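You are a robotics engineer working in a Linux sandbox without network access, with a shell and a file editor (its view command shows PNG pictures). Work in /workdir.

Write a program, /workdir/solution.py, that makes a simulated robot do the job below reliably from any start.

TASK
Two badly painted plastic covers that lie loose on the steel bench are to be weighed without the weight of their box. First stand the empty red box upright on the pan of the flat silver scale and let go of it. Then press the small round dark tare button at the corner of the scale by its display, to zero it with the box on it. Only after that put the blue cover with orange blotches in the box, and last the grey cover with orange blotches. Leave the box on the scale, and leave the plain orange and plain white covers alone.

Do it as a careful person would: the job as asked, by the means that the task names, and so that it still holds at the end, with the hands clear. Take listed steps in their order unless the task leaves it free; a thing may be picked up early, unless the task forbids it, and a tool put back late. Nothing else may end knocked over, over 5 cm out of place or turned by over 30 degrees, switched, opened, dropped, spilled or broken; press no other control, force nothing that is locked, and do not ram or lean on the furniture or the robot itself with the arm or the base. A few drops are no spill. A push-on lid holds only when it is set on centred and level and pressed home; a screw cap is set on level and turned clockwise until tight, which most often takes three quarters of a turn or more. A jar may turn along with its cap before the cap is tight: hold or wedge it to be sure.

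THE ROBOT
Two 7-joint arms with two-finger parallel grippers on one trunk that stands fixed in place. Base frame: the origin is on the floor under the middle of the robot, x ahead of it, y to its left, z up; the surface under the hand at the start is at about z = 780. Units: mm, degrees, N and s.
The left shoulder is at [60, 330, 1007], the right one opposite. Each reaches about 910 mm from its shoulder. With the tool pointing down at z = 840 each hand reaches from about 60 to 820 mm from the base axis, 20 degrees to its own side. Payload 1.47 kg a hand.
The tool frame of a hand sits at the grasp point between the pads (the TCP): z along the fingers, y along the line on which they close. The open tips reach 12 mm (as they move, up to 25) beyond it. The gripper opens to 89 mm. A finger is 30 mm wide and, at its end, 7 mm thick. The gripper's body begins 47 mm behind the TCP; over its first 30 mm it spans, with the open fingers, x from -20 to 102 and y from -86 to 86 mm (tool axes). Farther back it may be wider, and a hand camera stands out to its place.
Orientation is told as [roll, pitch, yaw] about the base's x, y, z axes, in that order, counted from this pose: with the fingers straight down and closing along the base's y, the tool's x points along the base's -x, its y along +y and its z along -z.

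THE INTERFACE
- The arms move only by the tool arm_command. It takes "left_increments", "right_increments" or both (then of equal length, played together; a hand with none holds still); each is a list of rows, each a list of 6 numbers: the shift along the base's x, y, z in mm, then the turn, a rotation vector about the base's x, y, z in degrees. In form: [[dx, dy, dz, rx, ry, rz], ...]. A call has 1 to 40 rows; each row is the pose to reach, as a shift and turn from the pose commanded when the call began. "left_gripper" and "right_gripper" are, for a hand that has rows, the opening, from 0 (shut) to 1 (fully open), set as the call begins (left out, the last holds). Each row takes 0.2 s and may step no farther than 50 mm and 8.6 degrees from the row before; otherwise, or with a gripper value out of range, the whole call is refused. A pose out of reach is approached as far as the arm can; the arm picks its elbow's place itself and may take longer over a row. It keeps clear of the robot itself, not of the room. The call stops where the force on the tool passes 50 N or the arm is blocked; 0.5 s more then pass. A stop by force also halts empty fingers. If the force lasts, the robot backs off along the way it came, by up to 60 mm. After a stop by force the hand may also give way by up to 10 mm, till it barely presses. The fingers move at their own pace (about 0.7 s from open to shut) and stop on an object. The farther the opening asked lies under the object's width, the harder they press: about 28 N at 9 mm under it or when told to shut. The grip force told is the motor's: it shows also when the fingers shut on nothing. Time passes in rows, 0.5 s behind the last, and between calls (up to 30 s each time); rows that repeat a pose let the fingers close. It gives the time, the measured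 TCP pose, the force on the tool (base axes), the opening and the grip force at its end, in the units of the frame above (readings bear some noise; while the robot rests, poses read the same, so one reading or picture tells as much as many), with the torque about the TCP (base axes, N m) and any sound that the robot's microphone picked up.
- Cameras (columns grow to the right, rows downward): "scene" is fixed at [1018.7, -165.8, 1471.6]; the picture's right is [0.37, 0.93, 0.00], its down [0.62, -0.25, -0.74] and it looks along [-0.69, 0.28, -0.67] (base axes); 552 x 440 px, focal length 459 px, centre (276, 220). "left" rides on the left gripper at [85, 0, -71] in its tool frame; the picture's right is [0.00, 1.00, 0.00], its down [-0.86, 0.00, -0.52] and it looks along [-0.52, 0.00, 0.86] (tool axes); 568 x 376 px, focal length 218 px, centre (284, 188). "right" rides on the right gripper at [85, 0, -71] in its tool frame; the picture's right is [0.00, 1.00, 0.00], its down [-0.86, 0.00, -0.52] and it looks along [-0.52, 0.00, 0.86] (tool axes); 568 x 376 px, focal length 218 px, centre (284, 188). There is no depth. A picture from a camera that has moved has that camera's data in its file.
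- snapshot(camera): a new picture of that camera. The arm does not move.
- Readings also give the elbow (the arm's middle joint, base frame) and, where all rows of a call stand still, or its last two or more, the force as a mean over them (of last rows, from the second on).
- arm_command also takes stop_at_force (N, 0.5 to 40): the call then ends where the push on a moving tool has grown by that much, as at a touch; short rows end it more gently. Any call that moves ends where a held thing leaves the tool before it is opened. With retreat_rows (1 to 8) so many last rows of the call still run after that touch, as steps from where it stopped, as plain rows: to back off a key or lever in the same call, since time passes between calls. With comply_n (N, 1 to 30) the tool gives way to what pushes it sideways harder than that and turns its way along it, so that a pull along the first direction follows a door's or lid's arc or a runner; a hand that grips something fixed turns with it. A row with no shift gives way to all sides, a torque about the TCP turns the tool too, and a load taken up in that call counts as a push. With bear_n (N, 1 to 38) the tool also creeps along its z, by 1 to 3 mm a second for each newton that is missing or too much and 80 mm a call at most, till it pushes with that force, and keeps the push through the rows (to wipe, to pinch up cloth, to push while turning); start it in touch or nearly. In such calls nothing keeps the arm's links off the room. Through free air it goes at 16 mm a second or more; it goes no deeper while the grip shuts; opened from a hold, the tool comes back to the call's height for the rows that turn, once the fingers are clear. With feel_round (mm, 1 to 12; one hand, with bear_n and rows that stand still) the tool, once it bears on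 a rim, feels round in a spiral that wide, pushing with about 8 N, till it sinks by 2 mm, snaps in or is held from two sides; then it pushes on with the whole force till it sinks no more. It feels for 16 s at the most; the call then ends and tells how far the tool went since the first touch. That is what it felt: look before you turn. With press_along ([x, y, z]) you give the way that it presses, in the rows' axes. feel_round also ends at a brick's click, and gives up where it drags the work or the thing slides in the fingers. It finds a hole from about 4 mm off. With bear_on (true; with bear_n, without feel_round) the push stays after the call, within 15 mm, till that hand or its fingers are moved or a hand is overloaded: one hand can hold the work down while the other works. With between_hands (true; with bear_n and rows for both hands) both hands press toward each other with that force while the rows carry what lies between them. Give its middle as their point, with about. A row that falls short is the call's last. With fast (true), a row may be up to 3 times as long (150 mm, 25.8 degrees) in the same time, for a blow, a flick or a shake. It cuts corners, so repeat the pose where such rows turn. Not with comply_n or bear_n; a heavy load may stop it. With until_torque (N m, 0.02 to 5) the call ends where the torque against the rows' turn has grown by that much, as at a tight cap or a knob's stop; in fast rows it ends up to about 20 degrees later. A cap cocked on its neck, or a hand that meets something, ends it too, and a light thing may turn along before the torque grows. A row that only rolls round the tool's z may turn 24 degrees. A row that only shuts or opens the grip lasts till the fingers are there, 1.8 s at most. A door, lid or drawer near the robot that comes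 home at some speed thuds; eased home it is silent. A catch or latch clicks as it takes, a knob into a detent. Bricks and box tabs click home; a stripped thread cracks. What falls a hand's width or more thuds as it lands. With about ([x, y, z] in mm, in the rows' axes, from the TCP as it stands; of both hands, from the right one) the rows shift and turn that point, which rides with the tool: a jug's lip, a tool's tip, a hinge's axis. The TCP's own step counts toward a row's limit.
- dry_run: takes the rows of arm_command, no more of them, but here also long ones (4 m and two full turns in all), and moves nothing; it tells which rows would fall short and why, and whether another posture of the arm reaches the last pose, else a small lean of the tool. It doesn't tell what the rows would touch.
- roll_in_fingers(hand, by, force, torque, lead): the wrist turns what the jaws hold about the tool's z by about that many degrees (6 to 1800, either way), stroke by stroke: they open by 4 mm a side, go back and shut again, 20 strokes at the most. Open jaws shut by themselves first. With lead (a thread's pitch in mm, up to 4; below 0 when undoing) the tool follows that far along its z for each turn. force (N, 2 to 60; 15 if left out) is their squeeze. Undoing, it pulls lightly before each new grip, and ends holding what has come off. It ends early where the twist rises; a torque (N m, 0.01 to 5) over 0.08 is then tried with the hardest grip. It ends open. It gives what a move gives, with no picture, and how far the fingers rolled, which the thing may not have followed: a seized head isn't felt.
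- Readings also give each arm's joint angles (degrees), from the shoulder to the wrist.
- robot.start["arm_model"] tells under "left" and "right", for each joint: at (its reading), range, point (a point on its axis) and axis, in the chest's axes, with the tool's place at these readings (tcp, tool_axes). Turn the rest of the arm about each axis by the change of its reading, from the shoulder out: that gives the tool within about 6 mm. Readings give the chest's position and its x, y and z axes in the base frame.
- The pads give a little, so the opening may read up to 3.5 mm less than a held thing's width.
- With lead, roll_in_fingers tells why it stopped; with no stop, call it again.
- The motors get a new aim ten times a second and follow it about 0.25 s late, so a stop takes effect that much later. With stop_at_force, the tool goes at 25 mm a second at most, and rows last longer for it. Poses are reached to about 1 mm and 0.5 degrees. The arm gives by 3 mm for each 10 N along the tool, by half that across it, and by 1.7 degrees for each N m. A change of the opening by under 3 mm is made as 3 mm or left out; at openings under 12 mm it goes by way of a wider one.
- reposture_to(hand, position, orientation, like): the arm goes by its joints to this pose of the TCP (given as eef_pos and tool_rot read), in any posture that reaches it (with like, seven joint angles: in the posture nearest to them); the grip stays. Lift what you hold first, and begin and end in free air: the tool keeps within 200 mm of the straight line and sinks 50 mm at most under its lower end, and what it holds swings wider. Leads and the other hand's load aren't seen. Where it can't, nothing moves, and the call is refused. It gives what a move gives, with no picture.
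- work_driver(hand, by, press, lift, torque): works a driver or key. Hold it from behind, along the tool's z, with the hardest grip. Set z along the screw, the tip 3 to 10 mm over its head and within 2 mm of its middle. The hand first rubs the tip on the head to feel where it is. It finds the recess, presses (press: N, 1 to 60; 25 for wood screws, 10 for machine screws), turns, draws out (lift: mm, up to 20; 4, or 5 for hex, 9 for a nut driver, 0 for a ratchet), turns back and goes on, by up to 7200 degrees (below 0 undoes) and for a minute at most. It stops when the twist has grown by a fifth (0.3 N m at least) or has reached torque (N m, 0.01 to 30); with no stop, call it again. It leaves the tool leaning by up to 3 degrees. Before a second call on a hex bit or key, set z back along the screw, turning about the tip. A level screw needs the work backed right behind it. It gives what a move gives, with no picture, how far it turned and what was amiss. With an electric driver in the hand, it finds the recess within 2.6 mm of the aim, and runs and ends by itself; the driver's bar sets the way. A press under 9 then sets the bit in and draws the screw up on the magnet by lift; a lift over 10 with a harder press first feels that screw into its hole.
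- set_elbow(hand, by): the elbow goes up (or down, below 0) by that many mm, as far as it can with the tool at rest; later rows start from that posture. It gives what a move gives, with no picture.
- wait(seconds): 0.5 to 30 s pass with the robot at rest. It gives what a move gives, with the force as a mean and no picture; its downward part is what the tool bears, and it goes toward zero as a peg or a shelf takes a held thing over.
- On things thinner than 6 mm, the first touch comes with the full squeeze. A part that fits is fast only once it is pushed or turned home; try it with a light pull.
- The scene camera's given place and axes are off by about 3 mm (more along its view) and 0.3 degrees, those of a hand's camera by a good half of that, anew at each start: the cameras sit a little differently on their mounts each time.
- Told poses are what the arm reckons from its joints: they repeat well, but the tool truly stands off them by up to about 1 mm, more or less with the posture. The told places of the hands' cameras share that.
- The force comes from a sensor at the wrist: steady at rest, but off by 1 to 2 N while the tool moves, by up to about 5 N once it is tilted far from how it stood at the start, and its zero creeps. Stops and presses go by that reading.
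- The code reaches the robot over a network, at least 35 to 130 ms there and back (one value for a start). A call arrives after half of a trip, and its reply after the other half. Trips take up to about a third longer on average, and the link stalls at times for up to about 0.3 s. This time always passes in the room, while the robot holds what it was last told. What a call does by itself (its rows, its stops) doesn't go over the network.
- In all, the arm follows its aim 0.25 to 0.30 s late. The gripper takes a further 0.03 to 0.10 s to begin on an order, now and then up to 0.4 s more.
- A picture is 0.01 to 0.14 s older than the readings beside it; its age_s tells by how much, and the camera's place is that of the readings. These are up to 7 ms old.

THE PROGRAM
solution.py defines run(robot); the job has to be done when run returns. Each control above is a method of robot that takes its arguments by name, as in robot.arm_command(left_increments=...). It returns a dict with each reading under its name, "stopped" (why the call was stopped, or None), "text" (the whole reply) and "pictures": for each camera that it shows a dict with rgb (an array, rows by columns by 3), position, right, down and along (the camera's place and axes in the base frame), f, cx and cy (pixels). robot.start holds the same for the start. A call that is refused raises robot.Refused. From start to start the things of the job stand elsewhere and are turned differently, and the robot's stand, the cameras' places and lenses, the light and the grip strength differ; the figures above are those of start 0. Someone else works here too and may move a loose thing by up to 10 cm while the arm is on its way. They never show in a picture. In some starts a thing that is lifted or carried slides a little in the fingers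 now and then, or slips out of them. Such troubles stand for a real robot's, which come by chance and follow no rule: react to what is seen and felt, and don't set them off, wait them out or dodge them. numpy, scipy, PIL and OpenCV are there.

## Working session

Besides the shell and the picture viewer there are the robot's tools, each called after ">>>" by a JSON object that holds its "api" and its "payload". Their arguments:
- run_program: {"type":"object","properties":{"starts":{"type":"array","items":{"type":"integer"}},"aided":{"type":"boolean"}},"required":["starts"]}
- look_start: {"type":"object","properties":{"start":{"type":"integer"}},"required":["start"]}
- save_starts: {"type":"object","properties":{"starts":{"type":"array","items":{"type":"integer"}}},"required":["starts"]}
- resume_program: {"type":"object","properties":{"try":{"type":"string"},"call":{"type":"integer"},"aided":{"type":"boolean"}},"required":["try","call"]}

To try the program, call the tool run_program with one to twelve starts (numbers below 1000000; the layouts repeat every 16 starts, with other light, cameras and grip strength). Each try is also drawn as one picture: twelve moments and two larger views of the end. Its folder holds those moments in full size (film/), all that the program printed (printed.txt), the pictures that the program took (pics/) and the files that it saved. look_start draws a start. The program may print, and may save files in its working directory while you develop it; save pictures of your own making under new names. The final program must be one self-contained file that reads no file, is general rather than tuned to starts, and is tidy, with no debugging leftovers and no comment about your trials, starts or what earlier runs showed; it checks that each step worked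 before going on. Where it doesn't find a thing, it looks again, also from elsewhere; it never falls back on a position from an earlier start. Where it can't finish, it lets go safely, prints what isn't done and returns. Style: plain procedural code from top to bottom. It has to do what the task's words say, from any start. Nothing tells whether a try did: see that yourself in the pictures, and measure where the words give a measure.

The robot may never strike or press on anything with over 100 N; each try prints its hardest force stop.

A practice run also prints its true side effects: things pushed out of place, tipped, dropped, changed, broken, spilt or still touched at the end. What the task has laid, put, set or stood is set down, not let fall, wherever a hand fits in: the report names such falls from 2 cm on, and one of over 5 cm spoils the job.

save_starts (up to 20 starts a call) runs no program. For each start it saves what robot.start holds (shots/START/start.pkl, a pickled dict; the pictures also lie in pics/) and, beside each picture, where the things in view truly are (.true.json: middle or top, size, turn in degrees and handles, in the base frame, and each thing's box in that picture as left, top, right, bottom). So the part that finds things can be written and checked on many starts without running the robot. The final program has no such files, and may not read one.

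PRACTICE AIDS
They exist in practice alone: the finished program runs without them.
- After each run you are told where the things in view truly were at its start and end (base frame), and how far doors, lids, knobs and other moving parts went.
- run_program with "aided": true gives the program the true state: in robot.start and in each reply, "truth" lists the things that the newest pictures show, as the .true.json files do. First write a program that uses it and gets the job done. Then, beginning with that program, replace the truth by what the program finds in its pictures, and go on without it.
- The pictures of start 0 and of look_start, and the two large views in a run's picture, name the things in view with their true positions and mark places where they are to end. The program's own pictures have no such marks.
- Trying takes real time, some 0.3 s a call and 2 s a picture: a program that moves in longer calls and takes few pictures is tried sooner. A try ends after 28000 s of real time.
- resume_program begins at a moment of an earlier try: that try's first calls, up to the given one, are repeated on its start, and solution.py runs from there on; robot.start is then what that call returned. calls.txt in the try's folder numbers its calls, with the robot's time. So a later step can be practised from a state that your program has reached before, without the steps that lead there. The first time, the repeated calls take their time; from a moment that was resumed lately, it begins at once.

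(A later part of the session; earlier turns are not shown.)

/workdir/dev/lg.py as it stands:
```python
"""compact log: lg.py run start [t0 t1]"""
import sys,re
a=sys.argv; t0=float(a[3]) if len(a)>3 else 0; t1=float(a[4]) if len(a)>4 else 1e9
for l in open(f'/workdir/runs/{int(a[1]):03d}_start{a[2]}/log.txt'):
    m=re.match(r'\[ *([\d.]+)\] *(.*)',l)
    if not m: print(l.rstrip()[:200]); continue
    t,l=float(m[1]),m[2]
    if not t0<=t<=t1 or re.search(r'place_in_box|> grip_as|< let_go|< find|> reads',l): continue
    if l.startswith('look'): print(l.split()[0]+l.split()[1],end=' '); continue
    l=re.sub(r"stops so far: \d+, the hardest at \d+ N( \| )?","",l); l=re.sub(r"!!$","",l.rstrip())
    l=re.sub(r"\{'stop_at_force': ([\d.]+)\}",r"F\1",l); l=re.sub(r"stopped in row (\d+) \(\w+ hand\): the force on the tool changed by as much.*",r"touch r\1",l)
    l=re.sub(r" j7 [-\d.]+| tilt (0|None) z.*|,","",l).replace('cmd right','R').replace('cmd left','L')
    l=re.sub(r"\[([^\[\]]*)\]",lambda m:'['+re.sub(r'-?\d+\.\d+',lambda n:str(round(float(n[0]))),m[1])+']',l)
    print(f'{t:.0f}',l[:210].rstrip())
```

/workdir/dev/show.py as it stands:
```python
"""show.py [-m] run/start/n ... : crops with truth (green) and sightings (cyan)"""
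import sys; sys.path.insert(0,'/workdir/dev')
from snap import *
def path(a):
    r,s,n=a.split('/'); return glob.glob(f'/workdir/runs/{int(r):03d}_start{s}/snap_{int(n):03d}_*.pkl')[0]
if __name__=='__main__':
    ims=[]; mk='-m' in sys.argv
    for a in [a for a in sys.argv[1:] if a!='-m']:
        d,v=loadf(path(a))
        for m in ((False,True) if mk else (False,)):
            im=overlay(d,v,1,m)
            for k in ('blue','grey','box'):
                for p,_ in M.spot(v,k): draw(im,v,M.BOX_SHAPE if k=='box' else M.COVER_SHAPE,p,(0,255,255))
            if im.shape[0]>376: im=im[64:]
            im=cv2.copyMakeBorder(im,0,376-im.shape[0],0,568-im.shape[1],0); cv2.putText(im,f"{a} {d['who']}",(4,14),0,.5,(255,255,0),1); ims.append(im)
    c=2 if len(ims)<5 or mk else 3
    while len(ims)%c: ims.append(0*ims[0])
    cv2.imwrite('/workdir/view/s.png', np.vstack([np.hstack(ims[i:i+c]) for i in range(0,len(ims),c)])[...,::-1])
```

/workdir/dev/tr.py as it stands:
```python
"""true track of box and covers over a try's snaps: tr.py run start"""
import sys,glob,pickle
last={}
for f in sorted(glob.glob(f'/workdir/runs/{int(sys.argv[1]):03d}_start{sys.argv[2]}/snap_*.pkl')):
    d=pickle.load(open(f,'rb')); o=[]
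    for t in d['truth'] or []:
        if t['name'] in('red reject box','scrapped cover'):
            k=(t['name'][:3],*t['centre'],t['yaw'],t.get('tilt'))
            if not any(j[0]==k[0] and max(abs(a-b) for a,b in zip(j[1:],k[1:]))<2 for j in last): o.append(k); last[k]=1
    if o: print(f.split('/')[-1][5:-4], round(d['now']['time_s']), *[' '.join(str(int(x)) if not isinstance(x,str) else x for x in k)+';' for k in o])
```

>>> {"api": "run_program", "payload": {"starts": [14,15,16,17,18,19,20,21,22,23,24,25], "aided": true}}

```text
start 14: the program ran to its end; ended at 205 s after 111 calls; force stops 0; side effects: none; picture: runs/011_start14/film.png
truly, at the start (base frame, mm): red reject box middle [521.0, 155.0, 807.0], turned 81.0 degrees; parts scale pan top [578.0, -140.0, 798.0], turned -90.0 degrees; parts scale tare button middle [474.0, -195.0, 799.0], slid to -0.0 (shut 0.0, open 2.0); scrapped cover middle [402.0, 224.0, 795.0], turned 105.0 degrees; scrapped cover middle [305.0, 88.0, 795.0], turned -132.0 degrees; parts scale middle [560.0, -140.0, 789.0], turned -90.0 degrees; loose bench cover middle [485.0, 280.0, 795.0], turned -10.0 degrees; tray ticket middle [500.0, -350.0, 780.0], turned -86.0 degrees; rubber stamp middle [620.0, -310.0, 819.0], turned -90.0 degrees; loose bench cover middle [480.0, 400.0, 795.0], turned -65.0 degrees; loose bench cover middle [555.0, 330.0, 795.0], turned -85.0 degrees; zero button middle [759.0, -219.0, 952.0], slid to -0.0 (shut 0.0, open 5.0); stop button middle [760.0, -161.0, 891.0], slid to -0.0 (shut 0.0, open 5.0); start button middle [760.0, -104.0, 891.0], slid to -0.0 (shut 0.0, open 5.0)
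truly, at the end (base frame, mm): red reject box middle [579.0, -140.0, 825.0], turned 91.0 degrees; parts scale pan top [578.0, -140.0, 798.0], turned -90.0 degrees; parts scale tare button middle [474.0, -195.0, 799.0], slid to -0.0 (shut 0.0, open 2.0); scrapped cover middle [583.0, -160.0, 817.0], turned 161.0 degrees; scrapped cover middle [584.0, -99.0, 814.0], turned -64.0 degrees; tray ticket middle [500.0, -350.0, 780.0], turned -86.0 degrees; marker pen middle [520.0, -480.0, 789.0], turned -20.0 degrees; loose bench cover middle [485.0, 520.0, 795.0], turned -96.0 degrees; loose bench cover middle [480.0, 400.0, 795.0], turned -65.0 degrees; masking tape middle [520.0, -610.0, 792.0], turned -90.0 degrees; rubber stamp middle [620.0, -310.0, 819.0], turned -90.0 degrees; loose bench cover middle [560.0, 550.0, 795.0], turned -82.0 degrees; ink pad middle [675.0, -418.0, 788.0], turned -90.0 degrees; loose bench cover middle [565.0, 440.0, 795.0], turned -104.0 degrees; parts scale middle [560.0, -140.0, 789.0], turned -90.0 degrees; loose bench cover middle [485.0, 280.0, 795.0], turned -10.0 degrees
truly, parts that move: parts scale tare button slides from 0 (shut) to 2 (open) mm: -0 at the start, -0 to 1.6 on the way, -0 at the end; zero button slides from 0 (shut) to 5 (open) mm: -0 at the start, -0 to -0 on the way, -0 at the end; stop button slides from 0 (shut) to 5 (open) mm: -0 at the start, -0 to -0 on the way, -0 at the end; start button slides from 0 (shut) to 5 (open) mm: -0 at the start, -0 to -0 on the way, -0 at the end; speed dial turns from -90 (shut) to 90 (open) degrees: 0 at the start, 0 to 0 on the way, 0 at the end; emergency stop slides from 0 (shut) to 8 (open) mm: 0 at the start, 0 to 0 on the way, 0 at the end; main switch turns from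 0 (shut) to 90 (open) degrees: 90 at the start, 90 to 90 on the way, 90 at the end
Done: the box stands on the tared scale with both covers in it.

start 15: the program ran to its end; ended at 163 s after 95 calls; force stops 0; side effects: none; picture: runs/011_start15/film.png
truly, at the start (base frame, mm): red reject box middle [505.0, -6.0, 807.0], turned 10.0 degrees; parts scale pan top [578.0, -190.0, 798.0], turned -90.0 degrees; parts scale tare button middle [474.0, -245.0, 799.0], slid to -0.0 (shut 0.0, open 2.0); scrapped cover middle [363.0, 166.0, 795.0], turned 134.0 degrees; scrapped cover middle [258.0, 50.0, 795.0], turned 103.0 degrees; loose bench cover middle [485.0, 230.0, 795.0], turned -10.0 degrees; loose bench cover middle [480.0, 350.0, 795.0], turned -65.0 degrees; parts scale middle [560.0, -190.0, 789.0], turned -90.0 degrees; loose bench cover middle [555.0, 280.0, 795.0], turned -85.0 degrees
truly, at the end (base frame, mm): red reject box middle [578.0, -187.0, 825.0], turned 91.0 degrees; parts scale pan top [578.0, -190.0, 798.0], turned -90.0 degrees; parts scale tare button middle [474.0, -245.0, 799.0], slid to -0.0 (shut 0.0, open 2.0); scrapped cover middle [582.0, -212.0, 817.0], turned 161.0 degrees; scrapped cover middle [585.0, -151.0, 817.0], turned 117.0 degrees; tray ticket middle [500.0, -400.0, 780.0], turned -86.0 degrees; marker pen middle [520.0, -530.0, 789.0], turned -20.0 degrees; loose bench cover middle [485.0, 470.0, 795.0], turned -96.0 degrees; rubber stamp middle [620.0, -360.0, 819.0], turned -90.0 degrees; loose bench cover middle [480.0, 350.0, 795.0], turned -65.0 degrees; parts scale middle [560.0, -190.0, 789.0], turned -90.0 degrees; masking tape middle [520.0, -660.0, 792.0], turned -90.0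 degrees; loose bench cover middle [560.0, 500.0, 795.0], turned -82.0 degrees; ink pad middle [675.0, -468.0, 788.0], turned -90.0 degrees; loose bench cover middle [565.0, 390.0, 795.0], turned -104.0 degrees
truly, parts that move: parts scale tare button slides from 0 (shut) to 2 (open) mm: -0 at the start, -0 to 2 on the way, -0 at the end; stop button slides from 0 (shut) to 5 (open) mm: -0 at the start, -0 to -0 on the way, -0 at the end; zero button slides from 0 (shut) to 5 (open) mm: -0 at the start, -0 to -0 on the way, -0 at the end; speed dial turns from -90 (shut) to 90 (open) degrees: 0 at the start, 0 to 0 on the way, 0 at the end; start button slides from 0 (shut) to 5 (open) mm: -0 at the start, -0 to -0 on the way, -0 at the end; emergency stop slides from 0 (shut) to 8 (open) mm: 0 at the start, 0 to 0 on the way, 0 at the end; main switch turns from 0 (shut) to 90 (open) degrees: 90 at the start, 90 to 90 on the way, 90 at the end
Done: the box stands on the tared scale with both covers in it.

start 16: the program ran to its end; ended at 141 s after 74 calls; force stops 0; side effects: none; picture: runs/011_start16/film.png
truly, at the start (base frame, mm): red reject box middle [510.0, 104.0, 807.0], turned 180.0 degrees; parts scale pan top [578.0, -90.0, 798.0], turned -90.0 degrees; parts scale tare button middle [474.0, -145.0, 799.0], slid to -0.0 (shut 0.0, open 2.0); scrapped cover middle [351.0, 271.0, 795.0], turned 87.0 degrees; scrapped cover middle [243.0, 245.0, 795.0], turned 149.0 degrees; loose bench cover middle [485.0, 330.0, 795.0], turned -10.0 degrees; zero button middle [760.0, -169.0, 952.0], slid to -0.0 (shut 0.0, open 5.0); loose bench cover middle [480.0, 450.0, 795.0], turned -65.0 degrees; loose bench cover middle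 [555.0, 380.0, 795.0], turned -85.0 degrees; parts scale middle [560.0, -90.0, 789.0], turned -90.0 degrees; stop button middle [760.0, -111.0, 891.0], slid to -0.0 (shut 0.0, open 5.0); start button middle [760.0, -54.0, 891.0], slid to -0.0 (shut 0.0, open 5.0); speed dial middle [755.0, -179.0, 873.0], turned to 0.0 degrees (shut -90.0, open 90.0); loose bench cover middle [565.0, 490.0, 795.0], turned -104.0 degrees; rubber stamp middle [620.0, -260.0, 819.0], turned -90.0 degrees; unpainted cover middle [655.0, 180.0, 799.0], turned -92.0 degrees
truly, at the end (base frame, mm): red reject box middle [577.0, -91.0, 825.0], turned -90.0 degrees; parts scale pan top [578.0, -90.0, 798.0], turned -90.0 degrees; parts scale tare button middle [474.0, -145.0, 799.0], slid to -0.0 (shut 0.0, open 2.0); scrapped cover middle [578.0, -113.0, 817.0], turned 160.0 degrees; scrapped cover middle [584.0, -59.0, 817.0], turned -50.0 degrees; marker pen middle [520.0, -430.0, 789.0], turned -20.0 degrees; tray ticket middle [500.0, -300.0, 780.0], turned -86.0 degrees; masking tape middle [520.0, -560.0, 792.0], turned -90.0 degrees; loose bench cover middle [485.0, 570.0, 795.0], turned -96.0 degrees; loose bench cover middle [480.0, 450.0, 795.0], turned -65.0 degrees; rubber stamp middle [620.0, -260.0, 819.0], turned -90.0 degrees; loose bench cover middle [485.0, 330.0, 795.0], turned -10.0 degrees; loose bench cover middle [565.0, 490.0, 795.0], turned -104.0 degrees; loose bench cover middle [560.0, 600.0, 795.0], turned -82.0 degrees; ink pad middle [675.0, -368.0, 788.0], turned -90.0 degrees; loose bench cover middle [555.0, 380.0, 795.0], turned -85.0 degrees
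truly, parts that move: parts scale tare button slides from 0 (shut) to 2 (open) mm: -0 at the start, -0 to 2 on the way, -0 at the end; zero button slides from 0 (shut) to 5 (open) mm: -0 at the start, -0 to -0 on the way, -0 at the end; stop button slides from 0 (shut) to 5 (open) mm: -0 at the start, -0 to -0 on the way, -0 at the end; start button slides from 0 (shut) to 5 (open) mm: -0 at the start, -0 to -0 on the way, -0 at the end; speed dial turns from -90 (shut) to 90 (open) degrees: 0 at the start, 0 to 0 on the way, 0 at the end; main switch turns from 0 (shut) to 90 (open) degrees: 90 at the start, 90 to 90 on the way, 90 at the end; emergency stop slides from 0 (shut) to 8 (open) mm: 0 at the start, 0 to 0 on the way, 0 at the end
Done: the box stands on the tared scale with both covers in it.

start 17: the program ran to its end; ended at 136 s after 73 calls; force stops 0; side effects: none; picture: runs/011_start17/film.png
truly, at the start (base frame, mm): red reject box middle [558.0, 53.0, 807.0], turned 178.0 degrees; parts scale pan top [628.0, -140.0, 798.0], turned -90.0 degrees; parts scale tare button middle [524.0, -195.0, 799.0], slid to -0.0 (shut 0.0, open 2.0); scrapped cover middle [477.0, 222.0, 795.0], turned 169.0 degrees; scrapped cover middle [292.0, 24.0, 795.0], turned 84.0 degrees; loose bench cover middle [535.0, 280.0, 795.0], turned -10.0 degrees; loose bench cover middle [605.0, 330.0, 795.0], turned -85.0 degrees; loose bench cover middle [530.0, 400.0, 795.0], turned -65.0 degrees; unpainted cover middle [705.0, 130.0, 799.0], turned -92.0 degrees; unpainted cover middle [707.0, 50.0, 799.0], turned -92.0 degrees; yellow blanks box middle [735.0, 90.0, 807.0], turned -90.0 degrees; unpainted cover middle [761.0, 130.0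, 799.0], turned -87.0 degrees; loose bench cover middle [615.0, 440.0, 795.0], turned -104.0 degrees; parts scale middle [610.0, -140.0, 789.0], turned -90.0 degrees; unpainted cover middle [763.0, 50.0, 799.0], turned -93.0 degrees
truly, at the end (base frame, mm): red reject box middle [630.0, -138.0, 825.0], turned -90.0 degrees; parts scale pan top [628.0, -140.0, 798.0], turned -90.0 degrees; parts scale tare button middle [524.0, -195.0, 799.0], slid to -0.0 (shut 0.0, open 2.0); scrapped cover middle [633.0, -160.0, 817.0], turned 161.0 degrees; scrapped cover middle [646.0, -107.0, 817.0], turned 145.0 degrees; tray ticket middle [550.0, -350.0, 780.0], turned -86.0 degrees; marker pen middle [570.0, -480.0, 789.0], turned -20.0 degrees; loose bench cover middle [535.0, 520.0, 795.0], turned -96.0 degrees; loose bench cover middle [530.0, 400.0, 795.0], turned -65.0 degrees; masking tape middle [570.0, -610.0, 792.0], turned -90.0 degrees; rubber stamp middle [670.0, -310.0, 819.0], turned -90.0 degrees
truly, parts that move: parts scale tare button slides from 0 (shut) to 2 (open) mm: -0 at the start, -0 to 2 on the way, -0 at the end; stop button slides from 0 (shut) to 5 (open) mm: -0 at the start, -0 to -0 on the way, -0 at the end; zero button slides from 0 (shut) to 5 (open) mm: -0 at the start, -0 to -0 on the way, -0 at the end; speed dial turns from -90 (shut) to 90 (open) degrees: 0 at the start, 0 to 0 on the way, 0 at the end; start button slides from 0 (shut) to 5 (open) mm: -0 at the start, -0 to -0 on the way, -0 at the end; emergency stop slides from 0 (shut) to 8 (open) mm: 0 at the start, 0 to 0 on the way, 0 at the end; main switch turns from 0 (shut) to 90 (open) degrees: 90 at the start, 90 to 90 on the way, 90 at the end
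Done: the box stands on the tared scale with both covers in it.

start 18: the program ran to its end; ended at 168 s after 92 calls; force stops 0; side effects: none; picture: runs/011_start18/film.png
truly, at the start (base frame, mm): red reject box middle [529.0, 114.0, 807.0], turned 32.0 degrees; parts scale pan top [678.0, -90.0, 798.0], turned -90.0 degrees; parts scale tare button middle [574.0, -145.0, 799.0], slid to -0.0 (shut 0.0, open 2.0); scrapped cover middle [666.0, 147.0, 795.0], turned 90.0 degrees; scrapped cover middle [356.0, 30.0, 795.0], turned 37.0 degrees; tray ticket middle [600.0, -300.0, 780.0], turned -86.0 degrees; parts scale middle [660.0, -90.0, 789.0], turned -90.0 degrees; rubber stamp middle [720.0, -260.0, 819.0], turned -90.0 degrees; marker pen middle [620.0, -430.0, 789.0], turned -20.0 degrees; loose bench cover middle [585.0, 330.0, 795.0], turned -10.0 degrees
truly, at the end (base frame, mm): red reject box middle [677.0, -85.0, 825.0], turned 92.0 degrees; parts scale pan top [678.0, -90.0, 798.0], turned -90.0 degrees; parts scale tare button middle [574.0, -145.0, 799.0], slid to -0.0 (shut 0.0, open 2.0); scrapped cover middle [681.0, -111.0, 817.0], turned 162.0 degrees; scrapped cover middle [685.0, -57.0, 817.0], turned 147.0 degrees; marker pen middle [620.0, -430.0, 789.0], turned -20.0 degrees; tray ticket middle [600.0, -300.0, 780.0], turned -86.0 degrees; masking tape middle [620.0, -560.0, 792.0], turned -90.0 degrees; loose bench cover middle [580.0, 450.0, 795.0], turned -65.0 degrees
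truly, parts that move: parts scale tare button slides from 0 (shut) to 2 (open) mm: -0 at the start, -0 to 2 on the way, -0 at the end; stop button slides from 0 (shut) to 5 (open) mm: -0 at the start, -0 to -0 on the way, -0 at the end; start button slides from 0 (shut) to 5 (open) mm: -0 at the start, -0 to -0 on the way, -0 at the end; speed dial turns from -90 (shut) to 90 (open) degrees: 0 at the start, 0 to 0 on the way, 0 at the end; emergency stop slides from 0 (shut) to 8 (open) mm: 0 at the start, 0 to 0 on the way, 0 at the end; main switch turns from 0 (shut) to 90 (open) degrees: 90 at the start, 90 to 90 on the way, 90 at the end
Done: the box stands on the tared scale with both covers in it.

start 19: the program ran to its end; ended at 126 s after 73 calls; force stops 0; side effects: none; picture: runs/011_start19/film.png
truly, at the start (base frame, mm): red reject box middle [532.0, 52.0, 807.0], turned -157.0 degrees; parts scale pan top [628.0, -140.0, 798.0], turned -90.0 degrees; parts scale tare button middle [524.0, -195.0, 799.0], slid to -0.0 (shut 0.0, open 2.0); scrapped cover middle [492.0, 206.0, 795.0], turned -66.0 degrees; scrapped cover middle [301.0, 152.0, 795.0], turned -115.0 degrees; loose bench cover middle [535.0, 280.0, 795.0], turned -10.0 degrees; parts scale middle [610.0, -140.0, 789.0], turned -90.0 degrees
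truly, at the end (base frame, mm): red reject box middle [629.0, -136.0, 825.0], turned -89.0 degrees; parts scale pan top [628.0, -140.0, 798.0], turned -90.0 degrees; parts scale tare button middle [524.0, -195.0, 799.0], slid to -0.0 (shut 0.0, open 2.0); scrapped cover middle [634.0, -161.0, 817.0], turned -19.0 degrees; scrapped cover middle [643.0, -105.0, 817.0], turned -35.0 degrees; tray ticket middle [550.0, -350.0, 780.0], turned -86.0 degrees; marker pen middle [570.0, -480.0, 789.0], turned -20.0 degrees; loose bench cover middle [535.0, 520.0, 795.0], turned -96.0 degrees; masking tape middle [570.0, -610.0, 792.0], turned -90.0 degrees; loose bench cover middle [530.0, 400.0, 795.0], turned -65.0 degrees; rubber stamp middle [670.0, -310.0, 819.0], turned -90.0 degrees
truly, parts that move: parts scale tare button slides from 0 (shut) to 2 (open) mm: -0 at the start, -0 to 1.2 on the way, -0 at the end; stop button slides from 0 (shut) to 5 (open) mm: -0 at the start, -0 to -0 on the way, -0 at the end; zero button slides from 0 (shut) to 5 (open) mm: -0 at the start, -0 to -0 on the way, -0 at the end; start button slides from 0 (shut) to 5 (open) mm: -0 at the start, -0 to -0 on the way, -0 at the end; speed dial turns from -90 (shut) to 90 (open) degrees: 0 at the start, 0 to 0 on the way, 0 at the end; emergency stop slides from 0 (shut) to 8 (open) mm: 0 at the start, 0 to 0 on the way, 0 at the end; main switch turns from 0 (shut) to 90 (open) degrees: 90 at the start, 90 to 90 on the way, 90 at the end
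Done: the box stands on the tared scale with both covers in it.

start 20: the program ran to its end; ended at 133 s after 72 calls; force stops 0; side effects: none; picture: runs/011_start20/film.png
truly, at the start (base frame, mm): red reject box middle [612.0, 3.0, 807.0], turned 92.0 degrees; parts scale pan top [678.0, -190.0, 798.0], turned -90.0 degrees; parts scale tare button middle [574.0, -245.0, 799.0], slid to -0.0 (shut 0.0, open 2.0); scrapped cover middle [547.0, 135.0, 795.0], turned 145.0 degrees; scrapped cover middle [305.0, 50.0, 795.0], turned -133.0 degrees; loose bench cover middle [585.0, 230.0, 795.0], turned -10.0 degrees; parts scale middle [660.0, -190.0, 789.0], turned -90.0 degrees; loose bench cover middle [580.0, 350.0, 795.0], turned -65.0 degrees; loose bench cover middle [655.0, 280.0, 795.0], turned -85.0 degrees
truly, at the end (base frame, mm): red reject box middle [676.0, -193.0, 825.0], turned 90.0 degrees; parts scale pan top [678.0, -190.0, 798.0], turned -90.0 degrees; parts scale tare button middle [574.0, -245.0, 799.0], slid to -0.0 (shut 0.0, open 2.0); scrapped cover middle [677.0, -217.0, 817.0], turned 160.0 degrees; scrapped cover middle [687.0, -164.0, 817.0], turned -35.0 degrees; tray ticket middle [600.0, -400.0, 780.0], turned -86.0 degrees; marker pen middle [620.0, -530.0, 789.0], turned -20.0 degrees; loose bench cover middle [585.0, 470.0, 795.0], turned -96.0 degrees
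truly, parts that move: parts scale tare button slides from 0 (shut) to 2 (open) mm: -0 at the start, -0 to 2 on the way, -0 at the end; stop button slides from 0 (shut) to 5 (open) mm: -0 at the start, -0 to -0 on the way, -0 at the end; speed dial turns from -90 (shut) to 90 (open) degrees: 0 at the start, 0 to 0 on the way, 0 at the end; start button slides from 0 (shut) to 5 (open) mm: -0 at the start, -0 to -0 on the way, -0 at the end; emergency stop slides from 0 (shut) to 8 (open) mm: 0 at the start, 0 to 0 on the way, 0 at the end; main switch turns from 0 (shut) to 90 (open) degrees: 90 at the start, 90 to 90 on the way, 90 at the end
Done: the box stands on the tared scale with both covers in it.

start 21: the program ran to its end; ended at 141 s after 80 calls; force stops 0; side effects: none; picture: runs/011_start21/film.png
truly, at the start (base frame, mm): red reject box middle [573.0, 128.0, 807.0], turned 85.0 degrees; parts scale pan top [628.0, -140.0, 798.0], turned -90.0 degrees; parts scale tare button middle [524.0, -195.0, 799.0], slid to -0.0 (shut 0.0, open 2.0); scrapped cover middle [355.0, 286.0, 795.0], turned 11.0 degrees; scrapped cover middle [281.0, 109.0, 795.0], turned -50.0 degrees; loose bench cover middle [535.0, 280.0, 795.0], turned -10.0 degrees; loose bench cover middle [530.0, 400.0, 795.0], turned -65.0 degrees; loose bench cover middle [605.0, 330.0, 795.0], turned -85.0 degrees; parts scale middle [610.0, -140.0, 789.0], turned -90.0 degrees; loose bench cover middle [615.0, 440.0, 795.0], turned -104.0 degrees; unpainted cover middle [705.0, 130.0, 799.0], turned -92.0 degrees; loose bench cover middle [535.0, 520.0, 795.0], turned -96.0 degrees; unpainted cover middle [707.0, 50.0, 799.0], turned -92.0 degrees
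truly, at the end (base frame, mm): red reject box middle [627.0, -139.0, 825.0], turned 91.0 degrees; parts scale pan top [628.0, -140.0, 798.0], turned -90.0 degrees; parts scale tare button middle [524.0, -195.0, 799.0], slid to -0.0 (shut 0.0, open 2.0); scrapped cover middle [630.0, -162.0, 817.0], turned -19.0 degrees; scrapped cover middle [634.0, -103.0, 817.0], turned -64.0 degrees; tray ticket middle [550.0, -350.0, 780.0], turned -86.0 degrees; marker pen middle [570.0, -480.0, 789.0], turned -20.0 degrees; loose bench cover middle [535.0, 520.0, 795.0], turned -96.0 degrees; masking tape middle [570.0, -610.0, 792.0], turned -90.0 degrees; loose bench cover middle [530.0, 400.0, 795.0], turned -65.0 degrees; rubber stamp middle [670.0, -310.0, 819.0], turned -90.0 degrees
truly, parts that move: parts scale tare button slides from 0 (shut) to 2 (open) mm: -0 at the start, -0 to 2 on the way, -0 at the end; stop button slides from 0 (shut) to 5 (open) mm: -0 at the start, -0 to -0 on the way, -0 at the end; zero button slides from 0 (shut) to 5 (open) mm: -0 at the start, -0 to -0 on the way, -0 at the end; speed dial turns from -90 (shut) to 90 (open) degrees: 0 at the start, 0 to 0 on the way, 0 at the end; start button slides from 0 (shut) to 5 (open) mm: -0 at the start, -0 to -0 on the way, -0 at the end; emergency stop slides from 0 (shut) to 8 (open) mm: 0 at the start, 0 to 0 on the way, 0 at the end; main switch turns from 0 (shut) to 90 (open) degrees: 90 at the start, 90 to 90 on the way, 90 at the end
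Done: the box stands on the tared scale with both covers in it.

start 22: the program ran to its end; ended at 180 s after 93 calls; force stops 0; side effects: none; picture: runs/011_start22/film.png
truly, at the start (base frame, mm): red reject box middle [643.0, 66.0, 807.0], turned 91.0 degrees; parts scale pan top [678.0, -140.0, 798.0], turned -90.0 degrees; parts scale tare button middle [574.0, -195.0, 799.0], slid to -0.0 (shut 0.0, open 2.0); scrapped cover middle [483.0, 279.0, 795.0], turned 36.0 degrees; scrapped cover middle [361.0, 228.0, 795.0], turned 165.0 degrees; loose bench cover middle [585.0, 280.0, 795.0], turned -10.0 degrees; loose bench cover middle [580.0, 400.0, 795.0], turned -65.0 degrees; loose bench cover middle [655.0, 330.0, 795.0], turned -85.0 degrees; parts scale middle [660.0, -140.0, 789.0], turned -90.0 degrees; unpainted cover middle [755.0, 130.0, 799.0], turned -92.0 degrees; loose bench cover middle [665.0, 440.0, 795.0], turned -104.0 degrees
truly, at the end (base frame, mm): red reject box middle [678.0, -139.0, 825.0], turned 91.0 degrees; parts scale pan top [678.0, -140.0, 798.0], turned -90.0 degrees; parts scale tare button middle [574.0, -195.0, 799.0], slid to -0.0 (shut 0.0, open 2.0); scrapped cover middle [681.0, -163.0, 817.0], turned 161.0 degrees; scrapped cover middle [685.0, -102.0, 817.0], turned 116.0 degrees; tray ticket middle [600.0, -350.0, 780.0], turned -86.0 degrees; marker pen middle [620.0, -480.0, 789.0], turned -20.0 degrees; loose bench cover middle [585.0, 520.0, 795.0], turned -96.0 degrees
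truly, parts that move: parts scale tare button slides from 0 (shut) to 2 (open) mm: -0 at the start, -0 to 2 on the way, -0 at the end; stop button slides from 0 (shut) to 5 (open) mm: -0 at the start, -0 to -0 on the way, -0 at the end; zero button slides from 0 (shut) to 5 (open) mm: -0 at the start, -0 to -0 on the way, -0 at the end; speed dial turns from -90 (shut) to 90 (open) degrees: 0 at the start, 0 to 0 on the way, 0 at the end; start button slides from 0 (shut) to 5 (open) mm: -0 at the start, -0 to -0 on the way, -0 at the end; emergency stop slides from 0 (shut) to 8 (open) mm: 0 at the start, 0 to 0 on the way, 0 at the end; main switch turns from 0 (shut) to 90 (open) degrees: 90 at the start, 90 to 90 on the way, 90 at the end
Done: the box stands on the tared scale with both covers in it.

start 23: the program ran to its end; ended at 129 s after 75 calls; force stops 0; side effects: none; picture: runs/011_start23/film.png
truly, at the start (base frame, mm): red reject box middle [596.0, 26.0, 807.0], turned -122.0 degrees; parts scale pan top [678.0, -190.0, 798.0], turned -90.0 degrees; parts scale tare button middle [574.0, -245.0, 799.0], slid to -0.0 (shut 0.0, open 2.0); scrapped cover middle [419.0, 237.0, 795.0], turned -111.0 degrees; scrapped cover middle [322.0, 164.0, 795.0], turned 132.0 degrees; loose bench cover middle [585.0, 230.0, 795.0], turned -10.0 degrees; loose bench cover middle [580.0, 350.0, 795.0], turned -65.0 degrees; loose bench cover middle [655.0, 280.0, 795.0], turned -85.0 degrees; loose bench cover middle [665.0, 390.0, 795.0], turned -104.0 degrees; unpainted cover middle [755.0, 80.0, 799.0], turned -92.0 degrees; loose bench cover middle [585.0, 470.0, 795.0], turned -96.0 degrees
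truly, at the end (base frame, mm): red reject box middle [681.0, -191.0, 825.0], turned -90.0 degrees; parts scale pan top [678.0, -190.0, 798.0], turned -90.0 degrees; parts scale tare button middle [574.0, -245.0, 799.0], slid to -0.0 (shut 0.0, open 2.0); scrapped cover middle [675.0, -238.0, 817.0], turned -22.0 degrees; scrapped cover middle [694.0, -154.0, 817.0], turned 130.0 degrees; tray ticket middle [600.0, -400.0, 780.0], turned -86.0 degrees; marker pen middle [620.0, -530.0, 789.0], turned -20.0 degrees; loose bench cover middle [585.0, 470.0, 795.0], turned -96.0 degrees
truly, parts that move: parts scale tare button slides from 0 (shut) to 2 (open) mm: -0 at the start, -0 to 2 on the way, -0 at the end; stop button slides from 0 (shut) to 5 (open) mm: -0 at the start, -0 to -0 on the way, -0 at the end; zero button slides from 0 (shut) to 5 (open) mm: -0 at the start, -0 to -0 on the way, -0 at the end; speed dial turns from -90 (shut) to 90 (open) degrees: 0 at the start, 0 to 0 on the way, 0 at the end; start button slides from 0 (shut) to 5 (open) mm: -0 at the start, -0 to -0 on the way, -0 at the end; emergency stop slides from 0 (shut) to 8 (open) mm: 0 at the start, 0 to 0 on the way, 0 at the end; main switch turns from 0 (shut) to 90 (open) degrees: 90 at the start, 90 to 90 on the way, 90 at the end
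Done: the box stands on the tared scale with both covers in it.

start 24: the program ran to its end; ended at 163 s after 87 calls; force stops 0; side effects: none; picture: runs/011_start24/film.png
truly, at the start (base frame, mm): red reject box middle [409.0, 43.0, 807.0], turned 176.0 degrees; parts scale pan top [578.0, -140.0, 798.0], turned -90.0 degrees; parts scale tare button middle [474.0, -195.0, 799.0], slid to -0.0 (shut 0.0, open 2.0); scrapped cover middle [456.0, 218.0, 795.0], turned -161.0 degrees; scrapped cover middle [251.0, 175.0, 795.0], turned 154.0 degrees; loose bench cover middle [485.0, 280.0, 795.0], turned -10.0 degrees; loose bench cover middle [480.0, 400.0, 795.0], turned -65.0 degrees; loose bench cover middle [555.0, 330.0, 795.0], turned -85.0 degrees; parts scale middle [560.0, -140.0, 789.0], turned -90.0 degrees; loose bench cover middle [565.0, 440.0, 795.0], turned -104.0 degrees; unpainted cover middle [655.0, 130.0, 799.0], turned -92.0 degrees; loose bench cover middle [485.0, 520.0, 795.0], turned -96.0 degrees; tray ticket middle [500.0, -350.0, 780.0], turned -86.0 degrees; zero button middle [759.0, -219.0, 952.0], slid to -0.0 (shut 0.0, open 5.0); unpainted cover middle [657.0, 50.0, 799.0], turned -92.0 degrees; rubber stamp middle [620.0, -310.0, 819.0], turned -90.0 degrees
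truly, at the end (base frame, mm): red reject box middle [580.0, -141.0, 825.0], turned -89.0 degrees; parts scale pan top [578.0, -140.0, 798.0], turned -90.0 degrees; parts scale tare button middle [474.0, -195.0, 799.0], slid to -0.0 (shut 0.0, open 2.0); scrapped cover middle [587.0, -166.0, 814.0], turned -19.0 degrees; scrapped cover middle [596.0, -107.0, 817.0], turned 146.0 degrees; tray ticket middle [500.0, -350.0, 780.0], turned -86.0 degrees; marker pen middle [520.0, -480.0, 789.0], turned -20.0 degrees; loose bench cover middle [485.0, 520.0, 795.0], turned -96.0 degrees; loose bench cover middle [480.0, 400.0, 795.0], turned -65.0 degrees; masking tape middle [520.0, -610.0, 792.0], turned -90.0 degrees; rubber stamp middle [620.0, -310.0, 819.0], turned -90.0 degrees; loose bench cover middle [560.0, 550.0, 795.0], turned -82.0 degrees; ink pad middle [675.0, -418.0, 788.0], turned -90.0 degrees; loose bench cover middle [565.0, 440.0, 795.0], turned -104.0 degrees; parts scale middle [560.0, -140.0, 789.0], turned -90.0 degrees; loose bench cover middle [485.0, 280.0, 795.0], turned -10.0 degrees
truly, parts that move: parts scale tare button slides from 0 (shut) to 2 (open) mm: -0 at the start, -0 to 2 on the way, -0 at the end; zero button slides from 0 (shut) to 5 (open) mm: -0 at the start, -0 to -0 on the way, -0 at the end; start button slides from 0 (shut) to 5 (open) mm: -0 at the start, -0 to -0 on the way, -0 at the end; stop button slides from 0 (shut) to 5 (open) mm: -0 at the start, -0 to -0 on the way, -0 at the end; speed dial turns from -90 (shut) to 90 (open) degrees: 0 at the start, 0 to 0 on the way, 0 at the end; emergency stop slides from 0 (shut) to 8 (open) mm: 0 at the start, 0 to 0 on the way, 0 at the end; main switch turns from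 0 (shut) to 90 (open) degrees: 90 at the start, 90 to 90 on the way, 90 at the end
Done: the box stands on the tared scale with both covers in it.

start 25: the program ran to its end; ended at 172 s after 92 calls; force stops 0; side effects: none; picture: runs/011_start25/film.png
truly, at the start (base frame, mm): red reject box middle [435.0, 124.0, 807.0], turned 26.0 degrees; parts scale pan top [628.0, -90.0, 798.0], turned -90.0 degrees; parts scale tare button middle [524.0, -145.0, 799.0], slid to -0.0 (shut 0.0, open 2.0); scrapped cover middle [417.0, 286.0, 795.0], turned -52.0 degrees; scrapped cover middle [292.0, 263.0, 795.0], turned 154.0 degrees; loose bench cover middle [535.0, 330.0, 795.0], turned -10.0 degrees; parts scale middle [610.0, -90.0, 789.0], turned -90.0 degrees; loose bench cover middle [530.0, 450.0, 795.0], turned -65.0 degrees; loose bench cover middle [605.0, 380.0, 795.0], turned -85.0 degrees; tray ticket middle [550.0, -300.0, 780.0], turned -86.0 degrees; rubber stamp middle [670.0, -260.0, 819.0], turned -90.0 degrees; unpainted cover middle [707.0, 100.0, 799.0], turned -92.0 degrees; unpainted cover middle [705.0, 180.0, 799.0], turned -92.0 degrees; loose bench cover middle [615.0, 490.0, 795.0], turned -104.0 degrees
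truly, at the end (base frame, mm): red reject box middle [626.0, -90.0, 825.0], turned 91.0 degrees; parts scale pan top [628.0, -90.0, 798.0], turned -90.0 degrees; parts scale tare button middle [524.0, -145.0, 799.0], slid to -0.0 (shut 0.0, open 2.0); scrapped cover middle [627.0, -111.0, 817.0], turned -19.0 degrees; scrapped cover middle [631.0, -52.0, 817.0], turned 116.0 degrees; marker pen middle [570.0, -430.0, 789.0], turned -20.0 degrees; tray ticket middle [550.0, -300.0, 780.0], turned -86.0 degrees; masking tape middle [570.0, -560.0, 792.0], turned -90.0 degrees; loose bench cover middle [530.0, 450.0, 795.0], turned -65.0 degrees; loose bench cover middle [535.0, 570.0, 795.0], turned -96.0 degrees; loose bench cover middle [535.0, 330.0, 795.0], turned -10.0 degrees
truly, parts that move: parts scale tare button slides from 0 (shut) to 2 (open) mm: -0 at the start, -0 to 2 on the way, -0 at the end; stop button slides from 0 (shut) to 5 (open) mm: -0 at the start, -0 to -0 on the way, -0 at the end; start button slides from 0 (shut) to 5 (open) mm: -0 at the start, -0 to -0 on the way, -0 at the end; speed dial turns from -90 (shut) to 90 (open) degrees: 0 at the start, 0 to 0 on the way, 0 at the end; emergency stop slides from 0 (shut) to 8 (open) mm: 0 at the start, 0 to 0 on the way, 0 at the end; main switch turns from 0 (shut) to 90 (open) degrees: 90 at the start, 90 to 90 on the way, 90 at the end
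Done: the box stands on the tared scale with both covers in it.
```

```bash
cd /workdir; python3 dev/sm.py 11
```

```text
011_start14 | 65:no-blue, 65:pickfail, 67:aside left blue, 154:"stopped in row 3 (right hand): the held thing left the tool; the commanded pose is now the measured one", 154:put_down_here right grey, 158:tilt scr 90, 164:tilt scr 90, 168:tilt scr 90, 173:tilt scr 90, 185:tilt scr 93, 201:tilt scr 90
011_start15 | 43:tarefail
011_start16 | 
011_start17 | 
011_start18 | 56:aside left blue
011_start19 | 
011_start20 | 
011_start21 | 65:no-blue, 65:pickfail
011_start22 | 56:aside left blue
011_start23 | 25:no-scale, 63:err-blue 11.6/0.5, 125:no-grey
011_start24 | 76:"stopped in row 11 (right hand): the held thing left the tool; the commanded pose is now the measured one", 76:put_down_here right blue, 90:err-blue 9.8/1.5, 96:err-blue 19.2/0.0, 80:tilt scr 112, 85:tilt scr 112, 90:tilt scr 112, 96:tilt scr 112, 108:tilt scr 101, 123:tilt scr 90, 127:tilt scr 90, 132:tilt scr 90, 144:tilt scr 90, 159:tilt scr 90
011_start25 | 58:aside left blue
```

```bash
cd /workdir
for s in 14 15 21 23 24; do echo "== $s"; python3 dev/tr.py 11 $s; done; python3 dev/lg.py 11 24 68 112
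```

```text
== 14
001_look_at_scale_right 7 red 521 155 807 81 0; scr 402 224 795 105 0; scr 305 88 795 -132 0;
004_carry_box_to_pan_right 25 red 581 -139 846 90 1;
005_check_box_right 37 red 579 -140 825 91 0;
011_pick_up_right 65 scr 399 310 795 104 0;
017_find_left 100 scr 300 208 795 104 0;
021_carry_cover_to_box_right 126 scr 584 -161 891 161 0;
022_check_box_right 140 scr 583 -160 817 161 0;
025_find_right 158 scr 236 122 792 -102 90;
030_carry_cover_to_box_right 185 scr 601 -109 888 -19 93;
031_check_box_right 201 scr 584 -99 814 -64 90;
== 15
001_look_at_scale_right 7 red 505 -6 807 10 0; scr 363 166 795 134 0; scr 258 50 795 103 0;
004_carry_box_to_pan_right 28 red 579 -190 847 90 0;
005_check_box_right 40 red 579 -187 825 91 0;
007_tare_right 43 red 548 -188 825 93 0;
011_carry_box_to_pan_right 57 red 579 -189 851 90 0;
019_carry_cover_to_box_right 108 scr 583 -212 890 161 0;
020_check_box_right 122 scr 582 -212 817 161 0;
023_carry_cover_to_box_right 142 scr 595 -158 890 146 1;
024_check_box_right 159 scr 585 -151 817 117 0;
== 21
001_look_at_scale_right 7 red 573 128 807 85 0; scr 355 286 795 11 0; scr 281 109 795 -50 0;
004_carry_box_to_pan_right 25 red 629 -140 852 91 0;
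005_check_box_right 37 red 627 -139 825 91 0;
011_pick_up_right 65 scr 275 247 795 12 0;
016_carry_cover_to_box_right 86 scr 631 -164 891 -19 0;
017_check_box_right 101 scr 630 -162 817 -19 0;
020_carry_cover_to_box_right 121 scr 640 -109 891 -34 1;
021_check_box_right 138 scr 634 -103 817 -64 0;
== 23
001_look_at_scale_right 8 red 596 26 807 -122 0; scr 419 237 795 -111 0; scr 322 164 795 132 0;
004_carry_box_to_pan_right 25 red 680 -191 853 -90 0;
005_check_box_right 36 red 681 -191 825 -90 0;
012_carry_cover_to_box_right 75 scr 687 -211 890 -20 0;
013_check_box_right 89 scr 682 -208 817 -21 0;
016_carry_cover_to_box_right 110 scr 696 -154 891 130 0;
017_check_box_right 125 scr 675 -238 817 -22 0; scr 694 -154 817 130 0;
== 24
001_look_at_scale_right 7 red 409 43 807 176 0; scr 456 218 795 -161 0; scr 251 175 795 154 0;
004_carry_box_to_pan_right 29 red 579 -138 837 -90 1;
005_check_box_right 40 red 580 -141 825 -89 0;
012_find_right 80 scr 409 209 793 -127 112;
017_carry_cover_to_box_right 108 scr 588 -165 887 -19 101;
018_check_box_right 123 scr 587 -166 814 -19 90;
021_carry_cover_to_box_right 144 scr 596 -108 890 146 0;
022_check_box_right 159 scr 596 -107 817 146 0;
70 R 19 [459 217 810 -160] w 54.0 Fz 0.1 F4
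look11 70 see blue [461 217 780 18] err 4.8 -0.5
72 R 4 [460 217 810 -160] w 24.4 Fz 0.2
72 < pick_up [[0 0 30 180] 'arr(96 2)']
74 R 3 [460 217 855 -160] w 24.4 Fz -0.2
76 R 26 [482 146 855 -109] w 14.1 Fz 0.2  !!stopped in row 11 (right hand): the held thing left the tool; the commanded pose is now the measured one
76 > put_down_here right blue
78 R 6 [481 147 966 -110] w 14.1 Fz -0.1
80 R 4 [481 147 965 -110] w 88.8 Fz -0.1
80 > find blue right
look12 look13 80 see blue [414 211 780 52] err 5.3 -0.5 tilt 112 z [776 811]
80 < put_down_here None
80 > check_box
85 R 18 [556 -132 962 -15] w 88.8 Fz 0.0
look14 85 see box [581 -138 798 91] err 3.2 0.0
85 see scale [578 -137 798 0] err 2.8 0.0
85 < check_box []
85 > pick_up right blue []
90 R 21 [414 211 895 -127] w 53.6 Fz 0.1
look15 90 see blue [418 213 780 54] err 9.8 1.5 tilt 112 z [776 811]
92 R 1 [423 220 883 -126] w 53.6 Fz 0.1
96 R 19 [422 219 809 -126] w 53.6 Fz 0.2 F4
look16 96 see blue [424 221 780 53] err 19.2 0.0 tilt 112 z [776 811]
98 R 4 [422 219 810 -125] w 29.2 Fz 0.2
98 < pick_up [[8 0 30 180] 'arr(96 2)']
99 R 3 [422 220 855 -125] w 28.9 Fz -0.5
104 R 20 [495 19 854 -19] w 28.9 Fz -0.2
105 R 3 [496 19 906 -19] w 28.9 Fz -0.2
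108 R 11 [574 -159 904 -19] w 28.9 Fz -0.1
look17 108 < grip_as_seen [8 0 30 180]
108 see box [581 -138 798 91] err 3.2 0.0
110 R 1 [574 -158 905 -19] w 28.9 Fz 0.1
110 > let_go right blue 823.8
```

```bash
cd /workdir; python3 dev/lg.py 11 14 148 160;echo; python3 dev/lg.py 11 23 58 126 | grep -v " R [0-9]* "
```

```text
150 R 19 [306 89 810 -132] w 53.6 Fz -0.1 F4
look24 150 see grey [306 88 780 48] err 0.5 0.5
152 R 4 [307 88 810 -132] w 24.8 Fz -0.3
152 < pick_up [[0 0 30 180] 'arr(96 2)']
154 R 3 [306 88 855 -132] w 13.6 Fz -0.2  !!stopped in row 3 (right hand): the held thing left the tool; the commanded pose is now the measured one
154 > put_down_here right grey
156 R 6 [306 88 965 -132] w 13.6 Fz -0.3
158 R 4 [306 88 965 -132] w 88.8 Fz -0.2
158 > find grey right
look25 look26 158 see grey [235 121 780 78] err 1.1 0.0 tilt 90 z [780 805]
158 < put_down_here None
158 > check_box

look11 63 see blue [425 247 780 70] err 11.6 0.5
65 < pick_up [[-16 0 30 180] 'arr(96 2)']
look12 75 < grip_as_seen [-12 0 30 180]
75 see box [683 -192 798 90] err 2.4 -0.5
76 > let_go right blue 823.5
88 > check_box
look13 89 see box [684 -192 798 90] err 3.3 -0.5
89 see scale [680 -190 798 0] err 1.5 0.0
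89 see blue [680 -207 802 -202] err 2.0 -1.5
89 < check_box ['blue']
89 > pick_up right grey []
look14 94 see grey [323 163 780 132] err 1.3 0.0
look15 99 see grey [321 165 780 132] err 1.7 0.0
101 < pick_up [[0 0 30 180] 'arr(96 2)']
look16 110 < grip_as_seen [0 0 30 180]
110 see box [683 -192 798 90] err 2.0 -0.5
111 > let_go right grey 824.5
123 > check_box
look17 125 see box [684 -193 798 90] err 3.3 -0.5
125 see scale [680 -191 798 0] err 2.2 -0.5
125 see blue [674 -238 802 154] err 0.7 -4.5
125 see grey NOT SEEN
125 > find grey right
look18 look19 125 see grey [694 -155 802 -232] err 0.6 -1.5
125 < check_box ['blue' 'grey']
```

```bash
cd /workdir; python3 dev/show.py -m 11/23/17 11/24/16 11/23/11; cp view/s.png view/a.png; python3 dev/show.py 11/24/15 11/24/18 11/14/25 11/23/4
```

```text
(no output)
```

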